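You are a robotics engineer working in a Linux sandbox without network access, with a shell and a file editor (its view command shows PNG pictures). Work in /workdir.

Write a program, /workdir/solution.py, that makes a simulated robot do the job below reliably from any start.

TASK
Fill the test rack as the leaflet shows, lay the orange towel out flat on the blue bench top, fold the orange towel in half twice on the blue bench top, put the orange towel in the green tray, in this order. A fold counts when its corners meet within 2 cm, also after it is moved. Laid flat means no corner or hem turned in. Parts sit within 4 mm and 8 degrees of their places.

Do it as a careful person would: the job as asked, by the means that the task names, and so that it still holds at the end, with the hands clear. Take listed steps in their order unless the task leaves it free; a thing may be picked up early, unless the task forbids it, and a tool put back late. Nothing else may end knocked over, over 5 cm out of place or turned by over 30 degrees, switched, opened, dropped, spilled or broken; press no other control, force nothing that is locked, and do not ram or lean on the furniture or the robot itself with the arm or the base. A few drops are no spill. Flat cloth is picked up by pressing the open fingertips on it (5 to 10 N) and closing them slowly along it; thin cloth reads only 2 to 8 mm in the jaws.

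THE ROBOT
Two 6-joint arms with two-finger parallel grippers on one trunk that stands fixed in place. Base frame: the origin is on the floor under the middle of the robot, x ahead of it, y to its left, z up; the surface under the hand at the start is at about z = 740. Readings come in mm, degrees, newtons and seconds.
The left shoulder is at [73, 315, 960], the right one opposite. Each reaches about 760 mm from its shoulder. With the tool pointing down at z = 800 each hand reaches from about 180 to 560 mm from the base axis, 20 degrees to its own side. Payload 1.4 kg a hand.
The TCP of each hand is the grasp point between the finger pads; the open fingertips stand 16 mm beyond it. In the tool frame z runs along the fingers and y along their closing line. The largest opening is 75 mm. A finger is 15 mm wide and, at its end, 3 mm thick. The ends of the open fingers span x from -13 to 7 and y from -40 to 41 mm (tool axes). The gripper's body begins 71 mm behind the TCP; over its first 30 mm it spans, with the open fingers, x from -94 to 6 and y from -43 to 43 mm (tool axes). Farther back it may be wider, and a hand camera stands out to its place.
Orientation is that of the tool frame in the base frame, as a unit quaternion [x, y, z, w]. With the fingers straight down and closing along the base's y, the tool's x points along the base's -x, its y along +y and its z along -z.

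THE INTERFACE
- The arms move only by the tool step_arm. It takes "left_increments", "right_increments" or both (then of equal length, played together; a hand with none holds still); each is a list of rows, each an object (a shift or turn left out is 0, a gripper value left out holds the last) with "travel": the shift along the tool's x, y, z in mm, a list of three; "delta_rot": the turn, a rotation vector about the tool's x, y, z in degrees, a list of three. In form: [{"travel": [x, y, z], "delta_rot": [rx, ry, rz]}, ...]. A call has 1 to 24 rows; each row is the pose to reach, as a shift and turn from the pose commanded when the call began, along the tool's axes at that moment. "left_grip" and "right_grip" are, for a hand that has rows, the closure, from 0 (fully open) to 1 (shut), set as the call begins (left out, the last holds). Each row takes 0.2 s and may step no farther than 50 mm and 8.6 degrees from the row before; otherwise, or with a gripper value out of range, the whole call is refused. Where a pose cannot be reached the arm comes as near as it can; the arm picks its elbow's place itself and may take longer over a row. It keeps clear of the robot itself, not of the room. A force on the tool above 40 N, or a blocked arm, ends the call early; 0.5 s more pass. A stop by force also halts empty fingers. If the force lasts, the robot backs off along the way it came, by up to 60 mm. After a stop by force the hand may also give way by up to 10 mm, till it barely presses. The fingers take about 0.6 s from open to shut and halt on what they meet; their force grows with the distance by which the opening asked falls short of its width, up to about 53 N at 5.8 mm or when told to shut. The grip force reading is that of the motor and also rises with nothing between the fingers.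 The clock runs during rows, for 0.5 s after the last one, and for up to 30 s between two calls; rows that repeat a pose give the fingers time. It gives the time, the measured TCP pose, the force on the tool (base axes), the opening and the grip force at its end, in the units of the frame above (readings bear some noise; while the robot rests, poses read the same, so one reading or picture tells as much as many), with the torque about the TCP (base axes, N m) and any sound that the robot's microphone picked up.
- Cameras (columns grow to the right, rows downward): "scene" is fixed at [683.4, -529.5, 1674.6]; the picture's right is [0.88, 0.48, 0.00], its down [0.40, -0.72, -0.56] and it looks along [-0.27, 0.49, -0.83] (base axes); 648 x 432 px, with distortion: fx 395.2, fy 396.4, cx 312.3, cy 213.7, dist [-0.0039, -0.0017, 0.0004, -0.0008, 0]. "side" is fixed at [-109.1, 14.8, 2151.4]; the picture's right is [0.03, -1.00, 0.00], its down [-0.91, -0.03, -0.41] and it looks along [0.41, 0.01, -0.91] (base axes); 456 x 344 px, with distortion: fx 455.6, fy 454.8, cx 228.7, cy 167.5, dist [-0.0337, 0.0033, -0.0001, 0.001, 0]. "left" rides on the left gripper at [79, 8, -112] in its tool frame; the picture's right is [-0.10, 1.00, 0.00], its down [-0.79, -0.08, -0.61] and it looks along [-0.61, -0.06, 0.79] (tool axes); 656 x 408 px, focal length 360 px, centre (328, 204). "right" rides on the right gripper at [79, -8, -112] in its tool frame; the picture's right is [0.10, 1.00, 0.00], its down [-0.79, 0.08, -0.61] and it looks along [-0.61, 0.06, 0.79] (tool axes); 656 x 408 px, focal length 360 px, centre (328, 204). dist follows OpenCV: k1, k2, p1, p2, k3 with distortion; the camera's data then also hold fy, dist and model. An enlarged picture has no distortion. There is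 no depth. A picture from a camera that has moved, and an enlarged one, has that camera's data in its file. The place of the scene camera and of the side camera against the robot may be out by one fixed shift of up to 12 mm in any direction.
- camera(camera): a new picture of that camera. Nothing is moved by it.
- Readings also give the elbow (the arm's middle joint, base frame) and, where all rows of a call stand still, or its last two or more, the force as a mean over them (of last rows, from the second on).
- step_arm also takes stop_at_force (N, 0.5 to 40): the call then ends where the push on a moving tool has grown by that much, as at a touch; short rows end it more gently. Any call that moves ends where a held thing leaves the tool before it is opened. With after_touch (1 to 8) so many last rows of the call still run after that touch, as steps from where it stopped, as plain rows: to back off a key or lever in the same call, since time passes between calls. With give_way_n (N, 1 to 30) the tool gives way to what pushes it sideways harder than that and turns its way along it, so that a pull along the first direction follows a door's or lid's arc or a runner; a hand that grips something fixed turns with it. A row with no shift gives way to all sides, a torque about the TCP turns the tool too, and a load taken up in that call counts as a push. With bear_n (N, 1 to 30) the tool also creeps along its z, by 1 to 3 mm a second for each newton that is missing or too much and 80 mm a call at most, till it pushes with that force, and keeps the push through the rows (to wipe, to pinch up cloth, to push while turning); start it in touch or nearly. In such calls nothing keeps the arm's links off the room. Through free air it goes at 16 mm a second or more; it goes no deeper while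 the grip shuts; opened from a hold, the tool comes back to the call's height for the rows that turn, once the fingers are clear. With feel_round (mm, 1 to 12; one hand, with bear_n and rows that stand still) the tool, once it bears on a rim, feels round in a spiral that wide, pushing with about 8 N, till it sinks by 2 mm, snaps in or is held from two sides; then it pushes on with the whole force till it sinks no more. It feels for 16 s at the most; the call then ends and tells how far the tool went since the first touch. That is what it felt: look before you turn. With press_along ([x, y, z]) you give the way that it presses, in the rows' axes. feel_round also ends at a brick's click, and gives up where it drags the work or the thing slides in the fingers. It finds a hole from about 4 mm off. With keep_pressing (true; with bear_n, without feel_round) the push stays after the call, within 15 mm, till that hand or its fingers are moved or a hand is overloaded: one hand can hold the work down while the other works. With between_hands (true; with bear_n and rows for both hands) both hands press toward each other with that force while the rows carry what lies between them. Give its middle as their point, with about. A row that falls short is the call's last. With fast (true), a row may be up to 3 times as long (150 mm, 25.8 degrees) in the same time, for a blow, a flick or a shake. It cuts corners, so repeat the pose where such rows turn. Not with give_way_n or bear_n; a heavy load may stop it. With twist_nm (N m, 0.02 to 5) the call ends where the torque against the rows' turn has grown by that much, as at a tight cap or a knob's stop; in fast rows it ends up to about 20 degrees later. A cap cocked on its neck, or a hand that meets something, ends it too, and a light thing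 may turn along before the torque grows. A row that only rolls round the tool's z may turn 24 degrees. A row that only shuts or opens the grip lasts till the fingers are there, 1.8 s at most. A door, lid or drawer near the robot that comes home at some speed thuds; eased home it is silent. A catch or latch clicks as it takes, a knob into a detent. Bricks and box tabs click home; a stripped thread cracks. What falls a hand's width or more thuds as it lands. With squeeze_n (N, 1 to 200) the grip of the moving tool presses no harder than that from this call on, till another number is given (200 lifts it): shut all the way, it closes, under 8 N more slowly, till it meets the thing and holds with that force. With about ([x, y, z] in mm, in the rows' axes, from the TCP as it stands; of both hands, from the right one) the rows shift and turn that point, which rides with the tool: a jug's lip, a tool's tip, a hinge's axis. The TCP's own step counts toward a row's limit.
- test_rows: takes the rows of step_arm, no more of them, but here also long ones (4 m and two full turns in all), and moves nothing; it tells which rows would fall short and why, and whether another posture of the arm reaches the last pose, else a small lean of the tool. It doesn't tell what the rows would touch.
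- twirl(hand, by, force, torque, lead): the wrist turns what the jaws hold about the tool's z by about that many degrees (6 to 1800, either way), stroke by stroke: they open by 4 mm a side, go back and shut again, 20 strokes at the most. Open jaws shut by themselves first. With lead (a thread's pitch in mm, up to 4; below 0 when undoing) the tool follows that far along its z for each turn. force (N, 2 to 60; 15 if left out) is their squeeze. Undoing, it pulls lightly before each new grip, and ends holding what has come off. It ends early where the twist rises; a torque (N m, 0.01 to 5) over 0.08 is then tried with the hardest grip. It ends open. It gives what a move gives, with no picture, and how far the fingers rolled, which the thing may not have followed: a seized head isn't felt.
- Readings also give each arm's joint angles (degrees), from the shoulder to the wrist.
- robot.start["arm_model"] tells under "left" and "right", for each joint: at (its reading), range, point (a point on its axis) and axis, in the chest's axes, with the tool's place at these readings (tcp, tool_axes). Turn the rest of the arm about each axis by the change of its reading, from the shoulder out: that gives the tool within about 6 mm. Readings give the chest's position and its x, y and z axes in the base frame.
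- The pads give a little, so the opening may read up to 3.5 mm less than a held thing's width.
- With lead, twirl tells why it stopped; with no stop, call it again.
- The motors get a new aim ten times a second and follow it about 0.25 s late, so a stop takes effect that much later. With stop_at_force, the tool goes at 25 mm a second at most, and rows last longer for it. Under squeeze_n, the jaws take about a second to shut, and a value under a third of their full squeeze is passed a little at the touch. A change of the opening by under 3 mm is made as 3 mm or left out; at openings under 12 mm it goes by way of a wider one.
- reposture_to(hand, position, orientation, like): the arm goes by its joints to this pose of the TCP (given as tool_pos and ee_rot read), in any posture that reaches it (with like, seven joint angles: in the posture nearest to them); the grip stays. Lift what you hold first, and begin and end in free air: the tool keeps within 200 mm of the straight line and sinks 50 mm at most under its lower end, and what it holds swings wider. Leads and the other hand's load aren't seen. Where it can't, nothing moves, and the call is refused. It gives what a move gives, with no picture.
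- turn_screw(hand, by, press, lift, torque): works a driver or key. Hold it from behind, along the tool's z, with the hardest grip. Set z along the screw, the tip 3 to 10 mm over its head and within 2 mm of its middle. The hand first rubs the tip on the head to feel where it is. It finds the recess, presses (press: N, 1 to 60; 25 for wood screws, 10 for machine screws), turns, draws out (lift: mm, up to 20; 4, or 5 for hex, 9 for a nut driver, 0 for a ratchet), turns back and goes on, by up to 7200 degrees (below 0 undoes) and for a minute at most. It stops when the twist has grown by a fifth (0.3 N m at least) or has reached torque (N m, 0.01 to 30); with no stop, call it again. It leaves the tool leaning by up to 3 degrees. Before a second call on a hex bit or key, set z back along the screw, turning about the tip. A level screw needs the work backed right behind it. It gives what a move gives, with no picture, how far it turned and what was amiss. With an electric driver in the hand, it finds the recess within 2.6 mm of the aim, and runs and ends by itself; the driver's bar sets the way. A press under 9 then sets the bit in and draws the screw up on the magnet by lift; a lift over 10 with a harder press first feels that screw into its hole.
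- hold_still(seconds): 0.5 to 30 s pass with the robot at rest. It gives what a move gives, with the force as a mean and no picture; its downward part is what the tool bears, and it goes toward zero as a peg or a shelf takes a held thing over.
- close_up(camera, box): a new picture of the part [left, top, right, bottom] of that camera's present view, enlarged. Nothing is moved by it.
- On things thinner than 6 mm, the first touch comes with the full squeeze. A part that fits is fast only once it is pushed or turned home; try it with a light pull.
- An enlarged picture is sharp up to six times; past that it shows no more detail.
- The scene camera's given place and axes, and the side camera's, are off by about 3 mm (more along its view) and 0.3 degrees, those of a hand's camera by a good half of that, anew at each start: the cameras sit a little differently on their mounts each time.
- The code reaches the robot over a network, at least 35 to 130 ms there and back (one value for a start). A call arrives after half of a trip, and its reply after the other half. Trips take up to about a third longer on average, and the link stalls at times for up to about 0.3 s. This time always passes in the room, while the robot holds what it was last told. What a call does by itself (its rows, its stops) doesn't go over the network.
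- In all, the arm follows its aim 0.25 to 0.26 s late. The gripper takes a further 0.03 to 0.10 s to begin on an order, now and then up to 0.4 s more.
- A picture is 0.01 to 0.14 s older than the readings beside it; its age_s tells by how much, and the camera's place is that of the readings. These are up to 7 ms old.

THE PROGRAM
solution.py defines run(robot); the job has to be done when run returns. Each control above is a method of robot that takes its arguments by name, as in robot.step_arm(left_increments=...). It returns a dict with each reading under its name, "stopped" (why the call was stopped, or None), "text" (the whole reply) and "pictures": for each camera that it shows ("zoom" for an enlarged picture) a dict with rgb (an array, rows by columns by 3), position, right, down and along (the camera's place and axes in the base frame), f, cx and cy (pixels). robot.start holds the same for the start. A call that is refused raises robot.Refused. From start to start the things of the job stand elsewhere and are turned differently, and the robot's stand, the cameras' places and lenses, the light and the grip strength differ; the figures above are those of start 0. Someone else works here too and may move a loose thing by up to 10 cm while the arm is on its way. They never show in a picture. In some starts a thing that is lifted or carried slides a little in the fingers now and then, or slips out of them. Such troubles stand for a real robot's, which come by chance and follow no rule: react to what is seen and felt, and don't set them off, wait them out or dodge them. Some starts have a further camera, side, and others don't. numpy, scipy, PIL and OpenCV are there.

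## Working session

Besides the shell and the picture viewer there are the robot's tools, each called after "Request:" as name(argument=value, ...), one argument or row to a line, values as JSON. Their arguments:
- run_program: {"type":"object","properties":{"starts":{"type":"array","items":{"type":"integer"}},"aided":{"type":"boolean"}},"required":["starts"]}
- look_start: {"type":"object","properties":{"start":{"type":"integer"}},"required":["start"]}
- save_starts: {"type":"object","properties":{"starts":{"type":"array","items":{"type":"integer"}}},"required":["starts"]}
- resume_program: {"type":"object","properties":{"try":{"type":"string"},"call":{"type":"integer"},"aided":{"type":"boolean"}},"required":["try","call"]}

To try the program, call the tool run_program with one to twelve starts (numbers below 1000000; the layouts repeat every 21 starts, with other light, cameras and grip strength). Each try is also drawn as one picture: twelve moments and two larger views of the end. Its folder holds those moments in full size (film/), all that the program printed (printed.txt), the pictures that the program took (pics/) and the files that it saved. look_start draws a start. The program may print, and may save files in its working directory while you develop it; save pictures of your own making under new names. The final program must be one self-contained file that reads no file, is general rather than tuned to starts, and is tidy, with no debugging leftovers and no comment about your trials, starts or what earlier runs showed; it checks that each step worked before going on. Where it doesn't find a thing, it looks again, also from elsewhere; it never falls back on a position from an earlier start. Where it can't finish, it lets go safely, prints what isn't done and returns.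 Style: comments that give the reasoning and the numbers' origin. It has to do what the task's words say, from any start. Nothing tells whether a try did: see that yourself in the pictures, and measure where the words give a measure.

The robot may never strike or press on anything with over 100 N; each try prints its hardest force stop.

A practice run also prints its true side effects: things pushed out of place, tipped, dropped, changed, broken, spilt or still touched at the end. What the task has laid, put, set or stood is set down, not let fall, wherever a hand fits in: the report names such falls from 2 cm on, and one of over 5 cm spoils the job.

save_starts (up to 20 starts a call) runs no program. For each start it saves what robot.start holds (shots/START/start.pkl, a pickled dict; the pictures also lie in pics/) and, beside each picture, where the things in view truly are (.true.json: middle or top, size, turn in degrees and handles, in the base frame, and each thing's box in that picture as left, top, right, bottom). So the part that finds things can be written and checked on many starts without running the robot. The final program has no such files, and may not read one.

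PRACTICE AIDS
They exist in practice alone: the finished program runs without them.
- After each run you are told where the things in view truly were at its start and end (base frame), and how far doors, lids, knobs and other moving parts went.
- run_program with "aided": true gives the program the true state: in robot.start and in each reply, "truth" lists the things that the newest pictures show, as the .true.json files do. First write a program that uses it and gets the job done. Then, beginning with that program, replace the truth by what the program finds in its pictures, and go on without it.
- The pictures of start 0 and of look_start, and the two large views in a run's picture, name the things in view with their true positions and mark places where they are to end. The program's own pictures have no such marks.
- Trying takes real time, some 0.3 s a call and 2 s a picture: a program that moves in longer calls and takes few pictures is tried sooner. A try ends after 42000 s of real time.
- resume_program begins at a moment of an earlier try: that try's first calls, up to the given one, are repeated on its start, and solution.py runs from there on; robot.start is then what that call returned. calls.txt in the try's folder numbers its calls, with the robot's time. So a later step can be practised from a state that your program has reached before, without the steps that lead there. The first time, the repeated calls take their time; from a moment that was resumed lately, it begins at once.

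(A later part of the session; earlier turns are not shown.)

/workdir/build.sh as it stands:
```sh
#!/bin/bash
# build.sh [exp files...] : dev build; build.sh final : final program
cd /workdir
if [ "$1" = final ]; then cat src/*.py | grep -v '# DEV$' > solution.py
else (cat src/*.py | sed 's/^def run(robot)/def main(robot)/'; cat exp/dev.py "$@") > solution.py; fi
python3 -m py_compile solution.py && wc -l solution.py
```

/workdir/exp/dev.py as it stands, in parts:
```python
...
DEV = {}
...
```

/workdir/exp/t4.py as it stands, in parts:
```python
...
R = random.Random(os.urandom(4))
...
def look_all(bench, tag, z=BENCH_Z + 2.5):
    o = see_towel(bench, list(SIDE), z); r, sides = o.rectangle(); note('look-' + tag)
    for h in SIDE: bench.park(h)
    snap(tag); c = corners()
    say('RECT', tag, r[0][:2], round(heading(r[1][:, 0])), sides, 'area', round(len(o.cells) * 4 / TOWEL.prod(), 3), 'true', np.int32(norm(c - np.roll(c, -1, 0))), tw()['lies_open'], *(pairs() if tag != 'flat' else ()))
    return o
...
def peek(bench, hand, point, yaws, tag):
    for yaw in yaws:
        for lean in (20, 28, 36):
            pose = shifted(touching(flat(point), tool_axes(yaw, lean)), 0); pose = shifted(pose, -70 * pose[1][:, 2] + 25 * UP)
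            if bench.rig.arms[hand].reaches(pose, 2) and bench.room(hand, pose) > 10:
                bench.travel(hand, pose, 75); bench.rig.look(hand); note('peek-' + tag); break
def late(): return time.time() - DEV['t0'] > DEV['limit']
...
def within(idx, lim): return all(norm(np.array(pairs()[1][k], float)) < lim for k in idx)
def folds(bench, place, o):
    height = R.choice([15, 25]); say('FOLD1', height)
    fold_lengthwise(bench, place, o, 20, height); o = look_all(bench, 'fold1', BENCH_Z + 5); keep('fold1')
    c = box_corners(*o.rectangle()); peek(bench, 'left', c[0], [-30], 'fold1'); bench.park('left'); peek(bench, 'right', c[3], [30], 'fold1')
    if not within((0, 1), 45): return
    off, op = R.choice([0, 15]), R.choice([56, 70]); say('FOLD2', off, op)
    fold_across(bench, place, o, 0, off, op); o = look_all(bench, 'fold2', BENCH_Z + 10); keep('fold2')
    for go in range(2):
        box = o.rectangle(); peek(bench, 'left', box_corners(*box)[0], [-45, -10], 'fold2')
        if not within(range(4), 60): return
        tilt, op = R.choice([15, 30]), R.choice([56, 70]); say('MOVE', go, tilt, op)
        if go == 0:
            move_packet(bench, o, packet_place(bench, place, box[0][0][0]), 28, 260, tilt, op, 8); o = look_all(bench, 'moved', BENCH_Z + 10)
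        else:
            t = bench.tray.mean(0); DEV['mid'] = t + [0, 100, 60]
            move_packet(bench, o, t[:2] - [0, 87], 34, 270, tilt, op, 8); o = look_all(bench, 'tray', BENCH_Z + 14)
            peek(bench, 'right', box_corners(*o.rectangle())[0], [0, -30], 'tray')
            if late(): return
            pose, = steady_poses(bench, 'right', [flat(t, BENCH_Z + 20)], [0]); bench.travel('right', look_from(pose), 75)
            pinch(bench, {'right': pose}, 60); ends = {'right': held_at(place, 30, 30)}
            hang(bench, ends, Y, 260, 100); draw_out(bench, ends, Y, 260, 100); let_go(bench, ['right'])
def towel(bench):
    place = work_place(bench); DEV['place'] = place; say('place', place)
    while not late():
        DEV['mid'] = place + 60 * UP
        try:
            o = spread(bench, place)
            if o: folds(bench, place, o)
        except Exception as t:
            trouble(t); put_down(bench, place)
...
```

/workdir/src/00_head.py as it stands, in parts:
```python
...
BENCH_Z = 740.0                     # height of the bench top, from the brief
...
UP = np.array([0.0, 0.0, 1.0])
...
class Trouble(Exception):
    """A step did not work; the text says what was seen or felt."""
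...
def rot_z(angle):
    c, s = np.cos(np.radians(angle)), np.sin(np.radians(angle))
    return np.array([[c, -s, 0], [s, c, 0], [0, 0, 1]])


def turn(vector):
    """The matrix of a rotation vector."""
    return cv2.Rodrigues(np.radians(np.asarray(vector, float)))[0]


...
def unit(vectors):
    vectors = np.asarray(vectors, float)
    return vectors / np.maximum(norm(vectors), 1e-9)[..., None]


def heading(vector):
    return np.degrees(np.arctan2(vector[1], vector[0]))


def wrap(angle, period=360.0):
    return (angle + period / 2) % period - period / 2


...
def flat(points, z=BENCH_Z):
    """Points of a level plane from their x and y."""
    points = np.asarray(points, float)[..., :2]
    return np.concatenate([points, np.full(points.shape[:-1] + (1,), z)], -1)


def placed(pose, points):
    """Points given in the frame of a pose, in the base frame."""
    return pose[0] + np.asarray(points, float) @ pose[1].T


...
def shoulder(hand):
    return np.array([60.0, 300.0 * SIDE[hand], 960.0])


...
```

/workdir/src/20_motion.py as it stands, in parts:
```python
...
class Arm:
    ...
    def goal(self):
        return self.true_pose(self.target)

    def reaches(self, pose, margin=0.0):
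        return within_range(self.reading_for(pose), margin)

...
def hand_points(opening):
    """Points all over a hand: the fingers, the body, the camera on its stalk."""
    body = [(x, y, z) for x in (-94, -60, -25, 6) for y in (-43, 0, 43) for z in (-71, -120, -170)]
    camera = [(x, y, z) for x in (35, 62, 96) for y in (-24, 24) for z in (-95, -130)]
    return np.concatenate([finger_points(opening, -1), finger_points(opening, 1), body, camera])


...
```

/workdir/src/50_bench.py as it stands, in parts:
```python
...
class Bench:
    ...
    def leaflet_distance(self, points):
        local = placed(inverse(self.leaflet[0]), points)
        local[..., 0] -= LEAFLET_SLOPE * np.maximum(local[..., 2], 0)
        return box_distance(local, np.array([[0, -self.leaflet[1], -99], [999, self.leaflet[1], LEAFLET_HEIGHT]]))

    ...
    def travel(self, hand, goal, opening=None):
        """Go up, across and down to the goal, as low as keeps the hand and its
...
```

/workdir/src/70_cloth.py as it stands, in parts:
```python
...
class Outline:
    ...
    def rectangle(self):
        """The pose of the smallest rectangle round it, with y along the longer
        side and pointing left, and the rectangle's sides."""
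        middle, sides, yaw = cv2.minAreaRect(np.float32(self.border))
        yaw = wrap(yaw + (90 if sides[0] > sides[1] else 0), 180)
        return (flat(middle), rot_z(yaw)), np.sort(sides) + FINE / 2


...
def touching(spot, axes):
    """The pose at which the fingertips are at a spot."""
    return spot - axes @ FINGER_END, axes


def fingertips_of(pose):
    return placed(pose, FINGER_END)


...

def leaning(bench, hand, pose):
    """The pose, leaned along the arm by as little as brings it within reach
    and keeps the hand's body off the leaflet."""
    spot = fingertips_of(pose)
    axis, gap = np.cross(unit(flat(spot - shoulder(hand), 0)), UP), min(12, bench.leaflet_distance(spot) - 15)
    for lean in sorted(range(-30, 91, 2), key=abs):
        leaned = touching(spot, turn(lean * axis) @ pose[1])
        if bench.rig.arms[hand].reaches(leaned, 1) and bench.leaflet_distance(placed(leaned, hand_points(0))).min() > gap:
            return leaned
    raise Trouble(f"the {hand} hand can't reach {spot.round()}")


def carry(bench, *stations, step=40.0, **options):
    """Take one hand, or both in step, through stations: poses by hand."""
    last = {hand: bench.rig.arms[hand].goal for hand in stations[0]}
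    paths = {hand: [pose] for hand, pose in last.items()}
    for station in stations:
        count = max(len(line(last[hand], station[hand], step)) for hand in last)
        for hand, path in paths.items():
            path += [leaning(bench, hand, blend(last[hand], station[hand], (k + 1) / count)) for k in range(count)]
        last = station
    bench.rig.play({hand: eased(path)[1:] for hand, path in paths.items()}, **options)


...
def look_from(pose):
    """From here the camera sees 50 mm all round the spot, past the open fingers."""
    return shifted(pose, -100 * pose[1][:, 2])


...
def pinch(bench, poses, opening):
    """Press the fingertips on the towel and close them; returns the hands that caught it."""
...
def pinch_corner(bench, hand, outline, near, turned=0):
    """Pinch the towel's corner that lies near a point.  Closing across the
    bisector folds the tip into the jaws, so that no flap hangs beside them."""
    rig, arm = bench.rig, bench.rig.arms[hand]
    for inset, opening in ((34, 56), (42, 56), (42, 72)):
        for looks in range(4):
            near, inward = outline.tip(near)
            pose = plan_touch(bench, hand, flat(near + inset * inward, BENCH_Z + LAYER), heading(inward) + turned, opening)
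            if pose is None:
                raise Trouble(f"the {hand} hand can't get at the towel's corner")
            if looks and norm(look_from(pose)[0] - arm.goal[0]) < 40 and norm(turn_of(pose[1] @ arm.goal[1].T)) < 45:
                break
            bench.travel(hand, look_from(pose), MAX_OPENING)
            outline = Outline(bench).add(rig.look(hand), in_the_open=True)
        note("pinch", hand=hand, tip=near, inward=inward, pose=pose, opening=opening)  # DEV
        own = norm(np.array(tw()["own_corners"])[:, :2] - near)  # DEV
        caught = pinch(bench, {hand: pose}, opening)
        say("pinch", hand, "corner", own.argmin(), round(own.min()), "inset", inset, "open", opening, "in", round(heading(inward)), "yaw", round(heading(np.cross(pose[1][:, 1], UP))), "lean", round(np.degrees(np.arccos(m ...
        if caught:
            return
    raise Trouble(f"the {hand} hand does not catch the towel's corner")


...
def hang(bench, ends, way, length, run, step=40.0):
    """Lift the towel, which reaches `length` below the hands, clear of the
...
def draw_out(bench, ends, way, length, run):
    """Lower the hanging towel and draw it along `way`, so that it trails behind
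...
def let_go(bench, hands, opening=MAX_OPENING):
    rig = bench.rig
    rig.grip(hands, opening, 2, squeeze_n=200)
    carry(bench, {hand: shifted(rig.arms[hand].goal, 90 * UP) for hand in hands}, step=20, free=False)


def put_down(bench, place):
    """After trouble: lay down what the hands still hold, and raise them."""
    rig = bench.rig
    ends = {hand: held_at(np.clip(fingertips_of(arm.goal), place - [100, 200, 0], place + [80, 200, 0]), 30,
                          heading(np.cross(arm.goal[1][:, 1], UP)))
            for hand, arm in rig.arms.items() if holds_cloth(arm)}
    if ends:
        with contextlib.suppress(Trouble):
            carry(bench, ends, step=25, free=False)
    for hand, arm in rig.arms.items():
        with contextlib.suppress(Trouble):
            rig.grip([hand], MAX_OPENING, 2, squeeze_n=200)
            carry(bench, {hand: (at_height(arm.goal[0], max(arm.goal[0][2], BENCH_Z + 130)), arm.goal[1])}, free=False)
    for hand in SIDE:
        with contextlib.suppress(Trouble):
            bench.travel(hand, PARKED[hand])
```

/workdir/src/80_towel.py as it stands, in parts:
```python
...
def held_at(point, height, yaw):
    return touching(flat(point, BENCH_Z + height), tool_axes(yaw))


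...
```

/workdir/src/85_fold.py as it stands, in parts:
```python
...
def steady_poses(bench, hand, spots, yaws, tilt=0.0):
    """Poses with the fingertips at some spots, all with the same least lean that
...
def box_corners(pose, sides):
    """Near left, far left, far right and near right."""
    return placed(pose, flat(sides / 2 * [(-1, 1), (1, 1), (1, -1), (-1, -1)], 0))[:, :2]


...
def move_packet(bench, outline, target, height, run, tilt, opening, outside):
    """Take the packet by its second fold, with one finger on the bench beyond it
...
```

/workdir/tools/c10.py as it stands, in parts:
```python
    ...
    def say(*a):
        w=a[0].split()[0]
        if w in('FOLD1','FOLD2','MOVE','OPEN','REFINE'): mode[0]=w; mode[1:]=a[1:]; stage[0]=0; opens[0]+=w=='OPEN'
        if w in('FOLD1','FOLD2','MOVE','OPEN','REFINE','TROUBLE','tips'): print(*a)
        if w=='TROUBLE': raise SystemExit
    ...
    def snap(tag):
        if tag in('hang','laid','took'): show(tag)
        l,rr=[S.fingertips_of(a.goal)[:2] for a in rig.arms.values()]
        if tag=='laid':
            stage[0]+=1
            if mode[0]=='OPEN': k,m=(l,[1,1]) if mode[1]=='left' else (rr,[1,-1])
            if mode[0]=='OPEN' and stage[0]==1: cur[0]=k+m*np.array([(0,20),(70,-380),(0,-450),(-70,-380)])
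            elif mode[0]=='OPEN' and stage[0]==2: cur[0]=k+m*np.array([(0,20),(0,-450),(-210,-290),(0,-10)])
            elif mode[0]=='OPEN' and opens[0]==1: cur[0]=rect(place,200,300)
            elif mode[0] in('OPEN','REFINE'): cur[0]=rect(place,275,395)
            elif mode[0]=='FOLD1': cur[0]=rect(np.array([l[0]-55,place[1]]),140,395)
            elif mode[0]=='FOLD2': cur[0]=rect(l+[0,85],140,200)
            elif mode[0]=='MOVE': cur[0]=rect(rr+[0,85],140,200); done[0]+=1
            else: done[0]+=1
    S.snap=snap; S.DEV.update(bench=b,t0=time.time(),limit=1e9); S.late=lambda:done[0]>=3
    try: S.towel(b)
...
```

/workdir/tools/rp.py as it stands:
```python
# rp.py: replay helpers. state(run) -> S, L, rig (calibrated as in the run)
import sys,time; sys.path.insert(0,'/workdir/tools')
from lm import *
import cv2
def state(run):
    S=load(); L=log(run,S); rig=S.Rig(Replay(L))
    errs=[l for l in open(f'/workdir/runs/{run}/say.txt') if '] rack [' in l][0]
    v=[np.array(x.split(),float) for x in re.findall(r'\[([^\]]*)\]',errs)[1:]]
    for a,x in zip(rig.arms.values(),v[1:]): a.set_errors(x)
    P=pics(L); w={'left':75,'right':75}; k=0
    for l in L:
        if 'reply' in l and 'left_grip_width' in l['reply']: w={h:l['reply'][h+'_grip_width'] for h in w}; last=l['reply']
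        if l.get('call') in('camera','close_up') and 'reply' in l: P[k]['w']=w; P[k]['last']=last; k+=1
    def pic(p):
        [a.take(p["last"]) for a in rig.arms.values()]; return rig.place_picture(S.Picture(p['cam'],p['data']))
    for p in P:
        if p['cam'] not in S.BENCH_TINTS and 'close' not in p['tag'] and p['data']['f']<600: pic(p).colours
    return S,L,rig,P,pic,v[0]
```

```bash
cd /workdir; sed -i 's/np.array(\[(0,20),(70,-380),(0,-450),(-70,-380)\])/np.array([(0,20),(70,-280),(0,-350),(-70,-280)])/' tools/c10.py
python3 - <<'EOF'
import re
p='/workdir/exp/t4.py'; s=open(p).read()
a=s.index("    for go in range(2):"); b=s.index("def towel(bench)")
s=s[:a]+'''    box = o.rectangle(); peek(bench, 'left', box_corners(*box)[0], [-45, -10], 'fold2')
    if not within(range(4), 60): return
    tilt, op = R.choice([15, 30]), R.choice([56, 70]); say('MOVE', tilt, op)
    t = bench.tray.mean(0); DEV['mid'] = t + [0, 100, 60]
    move_packet(bench, o, t[:2] - [0, 87], 34, 270, tilt, op, 8); o = look_all(bench, 'tray', BENCH_Z + 14)
    peek(bench, 'right', box_corners(*o.rectangle())[0], [0, -30], 'tray')
    if late(): return
    pose, = steady_poses(bench, 'right', [flat(t, BENCH_Z + 20)], [0]); bench.travel('right', look_from(pose), 75)
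    pinch(bench, {'right': pose}, 60); ends = {'right': held_at(place, 30, 30)}
    hang(bench, ends, Y, 260, 100); draw_out(bench, ends, Y, 260, 100); let_go(bench, ['right'])
'''+s[b:]
open(p,'w').write(s)
EOF
sed -i 's/S.late=lambda:done\[0\]>=3/S.late=lambda:done[0]>=2/' tools/c10.py
./build.sh exp/t4.py; cd tools; time python3 c10.py 13 3 5 7 2>&1 | cut -c1-220
```

```text
2219 solution.py
== 13 [395. 235. 740.] [ 422.5 -145.   755. ]
OPEN left
   hang [([374, 45, 1216], 50), ([228, -558, 984], 0)] 425 [246, 147] 27
   laid [([374, 385, 910], 0), ([228, -558, 984], 0)] 524 [155, 147] 36
   hang [([252, 485, 995], 0), ([252, 54, 995], 16)] 200 [144, 152] 66
   laid [([512, 487, 765], 0), ([512, 52, 765], 18)] 239 [35, 33] 71
tips [([510, 474], 10, 0.62), ([510, 38], 445, 1.0), ([302, 196], 356, 1.0)]
   hang [([582, 423, 1019], 30), ([582, 47, 1020], 54)] 238 [90, 90] 102
   laid [([292, 426, 780], 0), ([292, 43, 780], 0)] 183 [50, 33] 109
OPEN right
   hang [([228, 558, 984], 0), ([375, 198, 1216], 72)] 245 [147, 235] 149
   laid [([228, 558, 984], 0), ([374, -141, 910], 0)] 452 [147, 133] 158
   hang [([252, 484, 994], 0), ([252, 55, 995], 16)] 199 [144, 152] 191
   laid [([512, 485, 764], 0), ([512, 54, 765], 18)] 234 [35, 33] 196
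tips [([510, 68], 17, 0.32), ([510, 502], 451, 1.0), ([302, 344], 360, 1.0)]
   hang [([582, 423, 1019], 30), ([582, 46, 1020], 54)] 238 [90, 90] 225
   laid [([292, 425, 780], 0), ([292, 44, 779], 0)] 181 [50, 33] 232
REFINE [1. 0. 0.]
TROUBLE the right hand can't reach [ 208.   95. 1020.]
ost recent call last):
  File "/workdir/tools/c10.py", line 51, in <module>
    try: S.towel(b)
         ~~~~~~~^^^
  File "/workdir/solution.py", line 2213, in towel
    o = spread(bench, place)
  File "/workdir/solution.py", line 2186, in spread
    trouble(t); put_down(bench, place); fails += 1
    ~~~~~~~^^^
  File "/workdir/solution.py", line 2173, in trouble
    def trouble(t): say('TROUBLE', t if isinstance(t, Trouble) else traceback.format_exc()[-600:])
                    ~~~^^^^^^^^^^^^^^^^^^^^^^^^^^^^^^^^^^^^^^^^^^^^^^^^^^^^^^^^^^^^^^^^^^^^^^^^^^^
  File "/workdir/tools/c10.py", line 34, in say
    if w=='TROUBLE': raise SystemExit
                     ^^^^^^^^^^^^^^^^
SystemExit

283.00000000000006
== 3 [395.  85. 740.] [ 480.  -302.5  755. ]
OPEN left
   hang [([374, -104, 1216], 62), ([228, -558, 984], 0)] 312 [302, 145] 27
   laid [([375, 234, 910], 0), ([228, -558, 984], 0)] 515 [147, 145] 37
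   hang [([252, 335, 995], 4), ([252, -95, 995], 4)] 217 [80, 112] 67
   laid [([512, 335, 765], 0), ([512, -95, 765], 2)] 212 [35, 35] 72
tips [([510, 322], 18, 0.3), ([510, -114], 453, 1.0), ([302, 44], 364, 1.0)]
   hang [([582, 273, 1019], 32), ([582, -102, 1019], 40)] 221 [98, 125] 102
   laid [([292, 276, 780], 0), ([292, -106, 780], 0)] 183 [50, 45] 109
OPEN right
   hang [([228, 558, 984], 0), ([375, 198, 1216], 72)] 245 [147, 235] 143
   laid [([228, 558, 984], 0), ([375, -141, 910], 0)] 452 [147, 121] 153
   hang [([252, 334, 994], 4), ([252, -94, 994], 4)] 215 [80, 113] 185
   laid [([512, 334, 764], 0), ([512, -94, 765], 2)] 210 [35, 35] 189
tips [([510, -82], 16, 0.34), ([510, 352], 449, 1.0), ([302, 194], 360, 1.0)]
   hang [([582, 273, 1019], 32), ([582, -102, 1019], 40)] 221 [98, 125] 218
   laid [([292, 275, 780], 0), ([292, -105, 780], 0)] 181 [50, 45] 225
REFINE [1. 0. 0.]
   hang [([207, 273, 1019], 20), ([207, -102, 1019], 6)] 242 [43, 129] 284
   laid [([497, 274, 780], 0), ([497, -104, 779], 0)] 215 [50, 43] 289
FOLD1 25
   took [([384, 260, 760], 0), ([384, -92, 759], 0)] 114 [30, 30] 337
   hang [([234, 262, 884], 0), ([234, -94, 885], 0)] 118 [58, 64] 341
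   laid [([414, 262, 765], 0), ([415, -93, 765], 0)] 118 [35, 35] 344
FOLD2 0 56
   took [([358, 84, 765], 0), ([228, -558, 984], 0)] 381 [35, 145] 388
   hang [([358, 236, 940], 0), ([228, -558, 984], 0)] 517 [130, 145] 392
   laid [([358, -63, 765], 0), ([228, -558, 984], 0)] 260 [35, 145] 396
MOVE 15 56
   took [([228, 558, 984], 0), ([358, -60, 762], 15)] 391 [147, 31] 433
   hang [([228, 558, 984], 0), ([480, -119, 955], 17)] 504 [147, 158] 440
   laid [([228, 558, 984], 0), ([480, -389, 774], 15)] 526 [147, 3] 444
   hang [([228, 558, 984], 0), ([395, -14, 1030], 20)] 382 [147, 237] 477
   laid [([228, 558, 984], 0), ([395, 85, 770], 6)] 305 [147, 39] 482
485.5999999999998
== 5 [405.  50. 740.] [ 527.5 -342.5  755. ]
OPEN left
   hang [([385, -140, 1216], 66), ([228, -558, 984], 0)] 293 [283, 147] 27
   laid [([385, 200, 910], 0), ([228, -558, 984], 0)] 506 [164, 147] 37
   hang [([262, 299, 994], 0), ([262, -129, 994], 8)] 221 [94, 91] 67
   laid [([522, 300, 765], 0), ([522, -130, 764], 2)] 212 [35, 35] 71
tips [([520, 288], 13, 0.42), ([520, -148], 449, 1.0), ([312, 10], 358, 1.0)]
   hang [([592, 237, 1019], 34), ([592, -137, 1019], 42)] 223 [144, 181] 102
   laid [([302, 241, 780], 0), ([302, -141, 779], 0)] 182 [50, 50] 109
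OPEN right
   hang [([228, 558, 984], 0), ([384, 192, 1216], 76)] 251 [147, 241] 143
   laid [([228, 558, 984], 0), ([384, -147, 910], 0)] 463 [147, 137] 153
   hang [([262, 299, 994], 0), ([262, -129, 994], 8)] 221 [94, 91] 183
   laid [([522, 299, 765], 0), ([522, -129, 764], 4)] 212 [35, 35] 187
tips [([520, -116], 16, 0.32), ([520, 318], 450, 1.0), ([312, 160], 361, 1.0)]
   hang [([592, 238, 1020], 34), ([592, -138, 1020], 42)] 223 [144, 181] 216
   laid [([302, 240, 780], 0), ([302, -140, 780], 0)] 181 [50, 50] 223
REFINE [1. 0. 0.]
   hang [([217, 237, 1019], 14), ([217, -138, 1020], 12)] 249 [59, 103] 279
   laid [([507, 239, 780], 0), ([507, -139, 780], 0)] 215 [50, 43] 284
FOLD1 15
   took [([394, 224, 759], 0), ([393, -126, 760], 0)] 112 [30, 30] 327
   hang [([244, 226, 885], 0), ([245, -127, 885], 0)] 116 [78, 78] 331
   laid [([425, 226, 755], 0), ([425, -128, 755], 0)] 116 [25, 25] 334
FOLD2 0 70
   took [([369, 49, 765], 0), ([228, -558, 984], 0)] 357 [35, 147] 377
   hang [([370, 246, 939], 0), ([228, -558, 984], 0)] 518 [139, 147] 381
   laid [([369, -53, 765], 0), ([228, -558, 984], 0)] 275 [35, 147] 386
MOVE 30 70
   took [([228, 558, 983], 0), ([368, -47, 772], 33)] 393 [147, 40] 426
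   hang [([228, 558, 983], 0), ([527, -159, 955], 33)] 519 [147, 186] 433
   laid [([228, 558, 983], 0), ([527, -429, 773], 33)] 529 [147, 1] 438
   hang [([228, 558, 983], 0), ([405, -49, 1029], 22)] 412 [147, 223] 471
   laid [([228, 558, 983], 0), ([405, 50, 769], 6)] 337 [147, 39] 476
479.20000000000005
== 7 [450.  85. 740.] [ 582.5 -302.5  755. ]
OPEN left
   hang [([429, -105, 1216], 66), ([228, -558, 984], 0)] 341 [330, 147] 27
   laid [([430, 235, 909], 0), ([228, -558, 984], 0)] 513 [180, 147] 37
   hang [([307, 335, 995], 0), ([307, -95, 994], 8)] 222 [134, 139] 68
   laid [([567, 335, 765], 0), ([567, -95, 765], 14)] 222 [35, 34] 73
tips [([564, 322], 15, 0.36), ([564, -114], 451, 1.0), ([356, 44], 359, 1.0)]
   hang [([637, 273, 1020], 40), ([637, -103, 1020], 52)] 230 [182, 145] 103
   laid [([347, 277, 780], 0), ([347, -107, 780], 0)] 184 [50, 50] 110
OPEN right
   hang [([228, 558, 984], 0), ([429, 159, 1216], 72)] 298 [147, 288] 145
   laid [([228, 558, 984], 0), ([429, -180, 910], 0)] 503 [147, 94] 154
   hang [([307, 334, 995], 0), ([307, -94, 994], 8)] 220 [133, 140] 186
   laid [([567, 334, 764], 0), ([567, -94, 765], 14)] 220 [35, 34] 190
tips [([564, -82], 15, 0.34), ([564, 352], 449, 1.0), ([356, 194], 360, 1.0)]
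   hang [([637, 273, 1020], 40), ([637, -103, 1020], 52)] 230 [182, 145] 220
   laid [([347, 275, 780], 0), ([347, -105, 780], 0)] 181 [50, 50] 228
REFINE [1. 0. 0.]
   hang [([262, 273, 1019], 8), ([262, -102, 1020], 8)] 231 [91, 161] 284
   laid [([552, 275, 780], 0), ([552, -105, 780], 8)] 223 [50, 42] 289
FOLD1 15
   took [([438, 260, 760], 0), ([439, -92, 760], 0)] 114 [30, 30] 329
   hang [([290, 262, 885], 0), ([290, -94, 885], 0)] 118 [104, 108] 332
   laid [([470, 262, 754], 0), ([470, -94, 755], 0)] 118 [25, 25] 336
FOLD2 0 56
   took [([414, 83, 764], 0), ([228, -558, 984], 0)] 410 [35, 147] 390
   hang [([414, 290, 940], 0), ([228, -558, 984], 0)] 520 [178, 147] 394
   laid [([414, -9, 765], 0), ([228, -558, 984], 0)] 336 [35, 147] 398
MOVE 15 56
   took [([228, 558, 984], 0), ([413, -6, 762], 22)] 356 [147, 30] 437
   hang [([228, 558, 984], 0), ([582, -119, 955], 31)] 507 [147, 155] 444
   laid [([228, 558, 984], 0), ([582, -389, 773], 22)] 526 [147, 2] 449
   hang [([228, 558, 984], 0), ([449, -15, 1029], 26)] 412 [147, 266] 481
   laid [([228, 558, 984], 0), ([449, 85, 770], 16)] 345 [147, 38] 487
489.99999999999994
real	0m32.008s
user	0m31.449s
sys	0m0.782s
```

```bash
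cd /workdir; python3 - <<'EOF'
p='/workdir/src/70_cloth.py'; s=open(p).read()
a=s.index("def leaning(bench, hand, pose):"); b=s.index("def carry(bench")
s=s[:a]+'''def yaw_of(pose):
    return heading(np.cross(pose[1][:, 1], UP))


def leaning(bench, hand, pose):
    """The pose, leaned along the arm (or, failing that, also turned in line with it)
    by as little as brings it within reach and keeps the hand's body off the leaflet."""
    spot = fingertips_of(pose)
    out, gap = unit(flat(spot - shoulder(hand), 0)), min(12, bench.leaflet_distance(spot) - 15)
    for turned in np.linspace(0, wrap(heading(out) - yaw_of(pose)), 21):
        for lean in sorted(range(-30, 91, 2), key=abs):
            leaned = touching(spot, turn(lean * np.cross(out, UP)) @ rot_z(turned) @ pose[1])
            if (bench.rig.arms[hand].reaches(leaned, 1)
                    and bench.leaflet_distance(placed(leaned, hand_points(0))).min() > gap):
                return leaned
    raise Trouble(f"the {hand} hand can't reach {spot.round()}")


'''+s[b:]
s=s.replace('''30,
                          heading(np.cross(arm.goal[1][:, 1], UP)))''','''30,
                          yaw_of(arm.goal))''').replace("round(heading(np.cross(pose[1][:, 1], UP)))","round(yaw_of(pose))")
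open(p,'w').write(s)
EOF
./build.sh exp/t4.py; cd tools; time python3 c10.py 13 9 11 2>&1 | cut -c1-220 | grep -A14 -E 'REFINE|TROUB|=='| grep -v -E '^tips' | head -80
```

```text
2225 solution.py
== 13 [395. 235. 740.] [ 422.5 -145.   755. ]
OPEN left
   hang [([374, 45, 1216], 50), ([228, -558, 984], 0)] 425 [246, 147] 27
   laid [([374, 385, 910], 0), ([228, -558, 984], 0)] 524 [155, 147] 36
   hang [([252, 485, 995], 0), ([252, 54, 995], 16)] 200 [144, 152] 66
   laid [([512, 487, 765], 0), ([512, 52, 765], 18)] 239 [35, 33] 71
   hang [([582, 423, 1019], 30), ([582, 47, 1020], 54)] 238 [90, 90] 102
   laid [([292, 426, 780], 0), ([292, 43, 780], 0)] 183 [50, 33] 109
OPEN right
   hang [([228, 558, 984], 0), ([375, 198, 1216], 72)] 245 [147, 235] 149
   laid [([228, 558, 984], 0), ([374, -141, 910], 0)] 452 [147, 133] 158
   hang [([252, 484, 994], 0), ([252, 55, 995], 16)] 199 [144, 152] 191
   laid [([512, 485, 764], 0), ([512, 54, 765], 18)] 234 [35, 33] 196
--
REFINE [1. 0. 0.]
   hang [([207, 423, 1020], 12), ([207, 46, 1019], 8)] 150 [59, 140] 293
   laid [([497, 425, 780], 0), ([497, 44, 780], 6)] 225 [50, 38] 299
FOLD1 25
   took [([383, 410, 760], 0), ([384, 58, 760], 0)] 114 [30, 30] 346
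   hang [([235, 412, 885], 2), ([234, 55, 885], 0)] 116 [49, 53] 350
   laid [([415, 412, 765], 0), ([415, 56, 765], 0)] 118 [35, 35] 353
FOLD2 15 56
   took [([344, 234, 764], 0), ([228, -558, 984], 0)] 513 [35, 147] 408
   hang [([345, 385, 940], 0), ([228, -558, 984], 0)] 526 [121, 147] 412
   laid [([344, 84, 764], 0), ([228, -558, 984], 0)] 376 [35, 147] 416
MOVE 30 56
   took [([228, 558, 984], 0), ([344, 86, 769], 30)] 287 [147, 38] 462
   hang [([228, 558, 984], 0), ([422, 38, 955], 30)] 373 [147, 170] 468
   laid [([228, 558, 984], 0), ([422, -232, 773], 30)] 522 [147, 2] 472
--
== 9 [455.  85. 740.] [ 587.5 -300.   755. ]
OPEN left
   hang [([435, -105, 1216], 68), ([228, -558, 984], 0)] 342 [328, 147] 27
   laid [([435, 235, 910], 0), ([228, -558, 984], 0)] 513 [180, 147] 36
   hang [([312, 335, 995], 4), ([312, -95, 994], 8)] 222 [136, 143] 66
   laid [([572, 336, 765], 6), ([572, -96, 765], 16)] 223 [34, 33] 71
   hang [([642, 272, 1020], 44), ([642, -103, 1020], 52)] 230 [173, 138] 101
   laid [([352, 277, 780], 0), ([352, -107, 780], 0)] 185 [50, 50] 108
OPEN right
   hang [([228, 558, 984], 0), ([435, 155, 1216], 74)] 302 [147, 292] 143
   laid [([228, 558, 984], 0), ([435, -184, 909], 0)] 504 [147, 94] 153
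   hang [([312, 334, 995], 4), ([312, -94, 994], 8)] 220 [135, 144] 181
   laid [([572, 334, 765], 6), ([572, -94, 764], 16)] 220 [34, 33] 186
--
REFINE [1. 0. 0.]
   hang [([267, 272, 1020], 10), ([267, -103, 1019], 8)] 232 [90, 164] 279
   laid [([557, 275, 779], 4), ([557, -105, 779], 8)] 223 [50, 42] 284
FOLD1 15
   took [([444, 260, 760], 0), ([443, -92, 760], 0)] 114 [30, 30] 323
   hang [([295, 262, 885], 0), ([295, -94, 885], 0)] 118 [108, 108] 327
   laid [([475, 262, 754], 0), ([475, -93, 755], 0)] 118 [25, 25] 331
FOLD2 0 70
   took [([419, 83, 765], 0), ([228, -558, 983], 0)] 413 [35, 147] 384
   hang [([420, 297, 940], 0), ([228, -558, 983], 0)] 521 [189, 147] 388
   laid [([420, -2, 765], 0), ([228, -558, 983], 0)] 345 [35, 147] 392
MOVE 30 56
   took [([228, 558, 984], 0), ([420, -1, 769], 37)] 369 [147, 36] 431
   hang [([228, 558, 984], 0), ([587, -117, 954], 37)] 512 [147, 133] 438
   laid [([228, 558, 984], 0), ([587, -387, 774], 37)] 528 [147, 1] 442
--
== 11 [410.  30. 740.] [ 530. -350.  755.]
OPEN left
   hang [([389, -159, 1216], 68), ([228, -558, 984], 0)] 282 [272, 145] 27
   laid [([390, 180, 910], 0), ([228, -558, 984], 0)] 492 [176, 145] 36
   hang [([267, 279, 995], 2), ([267, -149, 995], 2)] 213 [86, 99] 66
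   laid [([527, 280, 765], 0), ([527, -150, 764], 0)] 211 [35, 35] 71
   hang [([597, 217, 1019], 36), ([597, -158, 1019], 40)] 222 [183, 114] 104
   laid [([307, 221, 780], 0), ([307, -161, 780], 0)] 183 [50, 50] 110
OPEN right
   hang [([228, 558, 984], 0), ([389, 189, 1216], 72)] 258 [147, 248] 144
   laid [([228, 558, 984], 0), ([390, -150, 910], 0)] 469 [147, 136] 154
   hang [([267, 279, 995], 2), ([267, -149, 994], 2)] 212 [86, 99] 184
   laid [([527, 279, 765], 0), ([527, -149, 765], 0)] 208 [35, 35] 188
--
REFINE [1. 0. 0.]
   hang [([222, 218, 1019], 12), ([222, -158, 1020], 8)] 241 [70, 101] 281
   laid [([512, 219, 780], 0), ([512, -159, 780], 0)] 215 [50, 43] 286
FOLD1 15
   took [([399, 203, 760], 0), ([399, -146, 760], 0)] 112 [30, 30] 330
   hang [([250, 205, 885], 0), ([249, -148, 885], 0)] 116 [80, 80] 334
real	0m26.416s
user	0m26.338s
sys	0m0.489s
```

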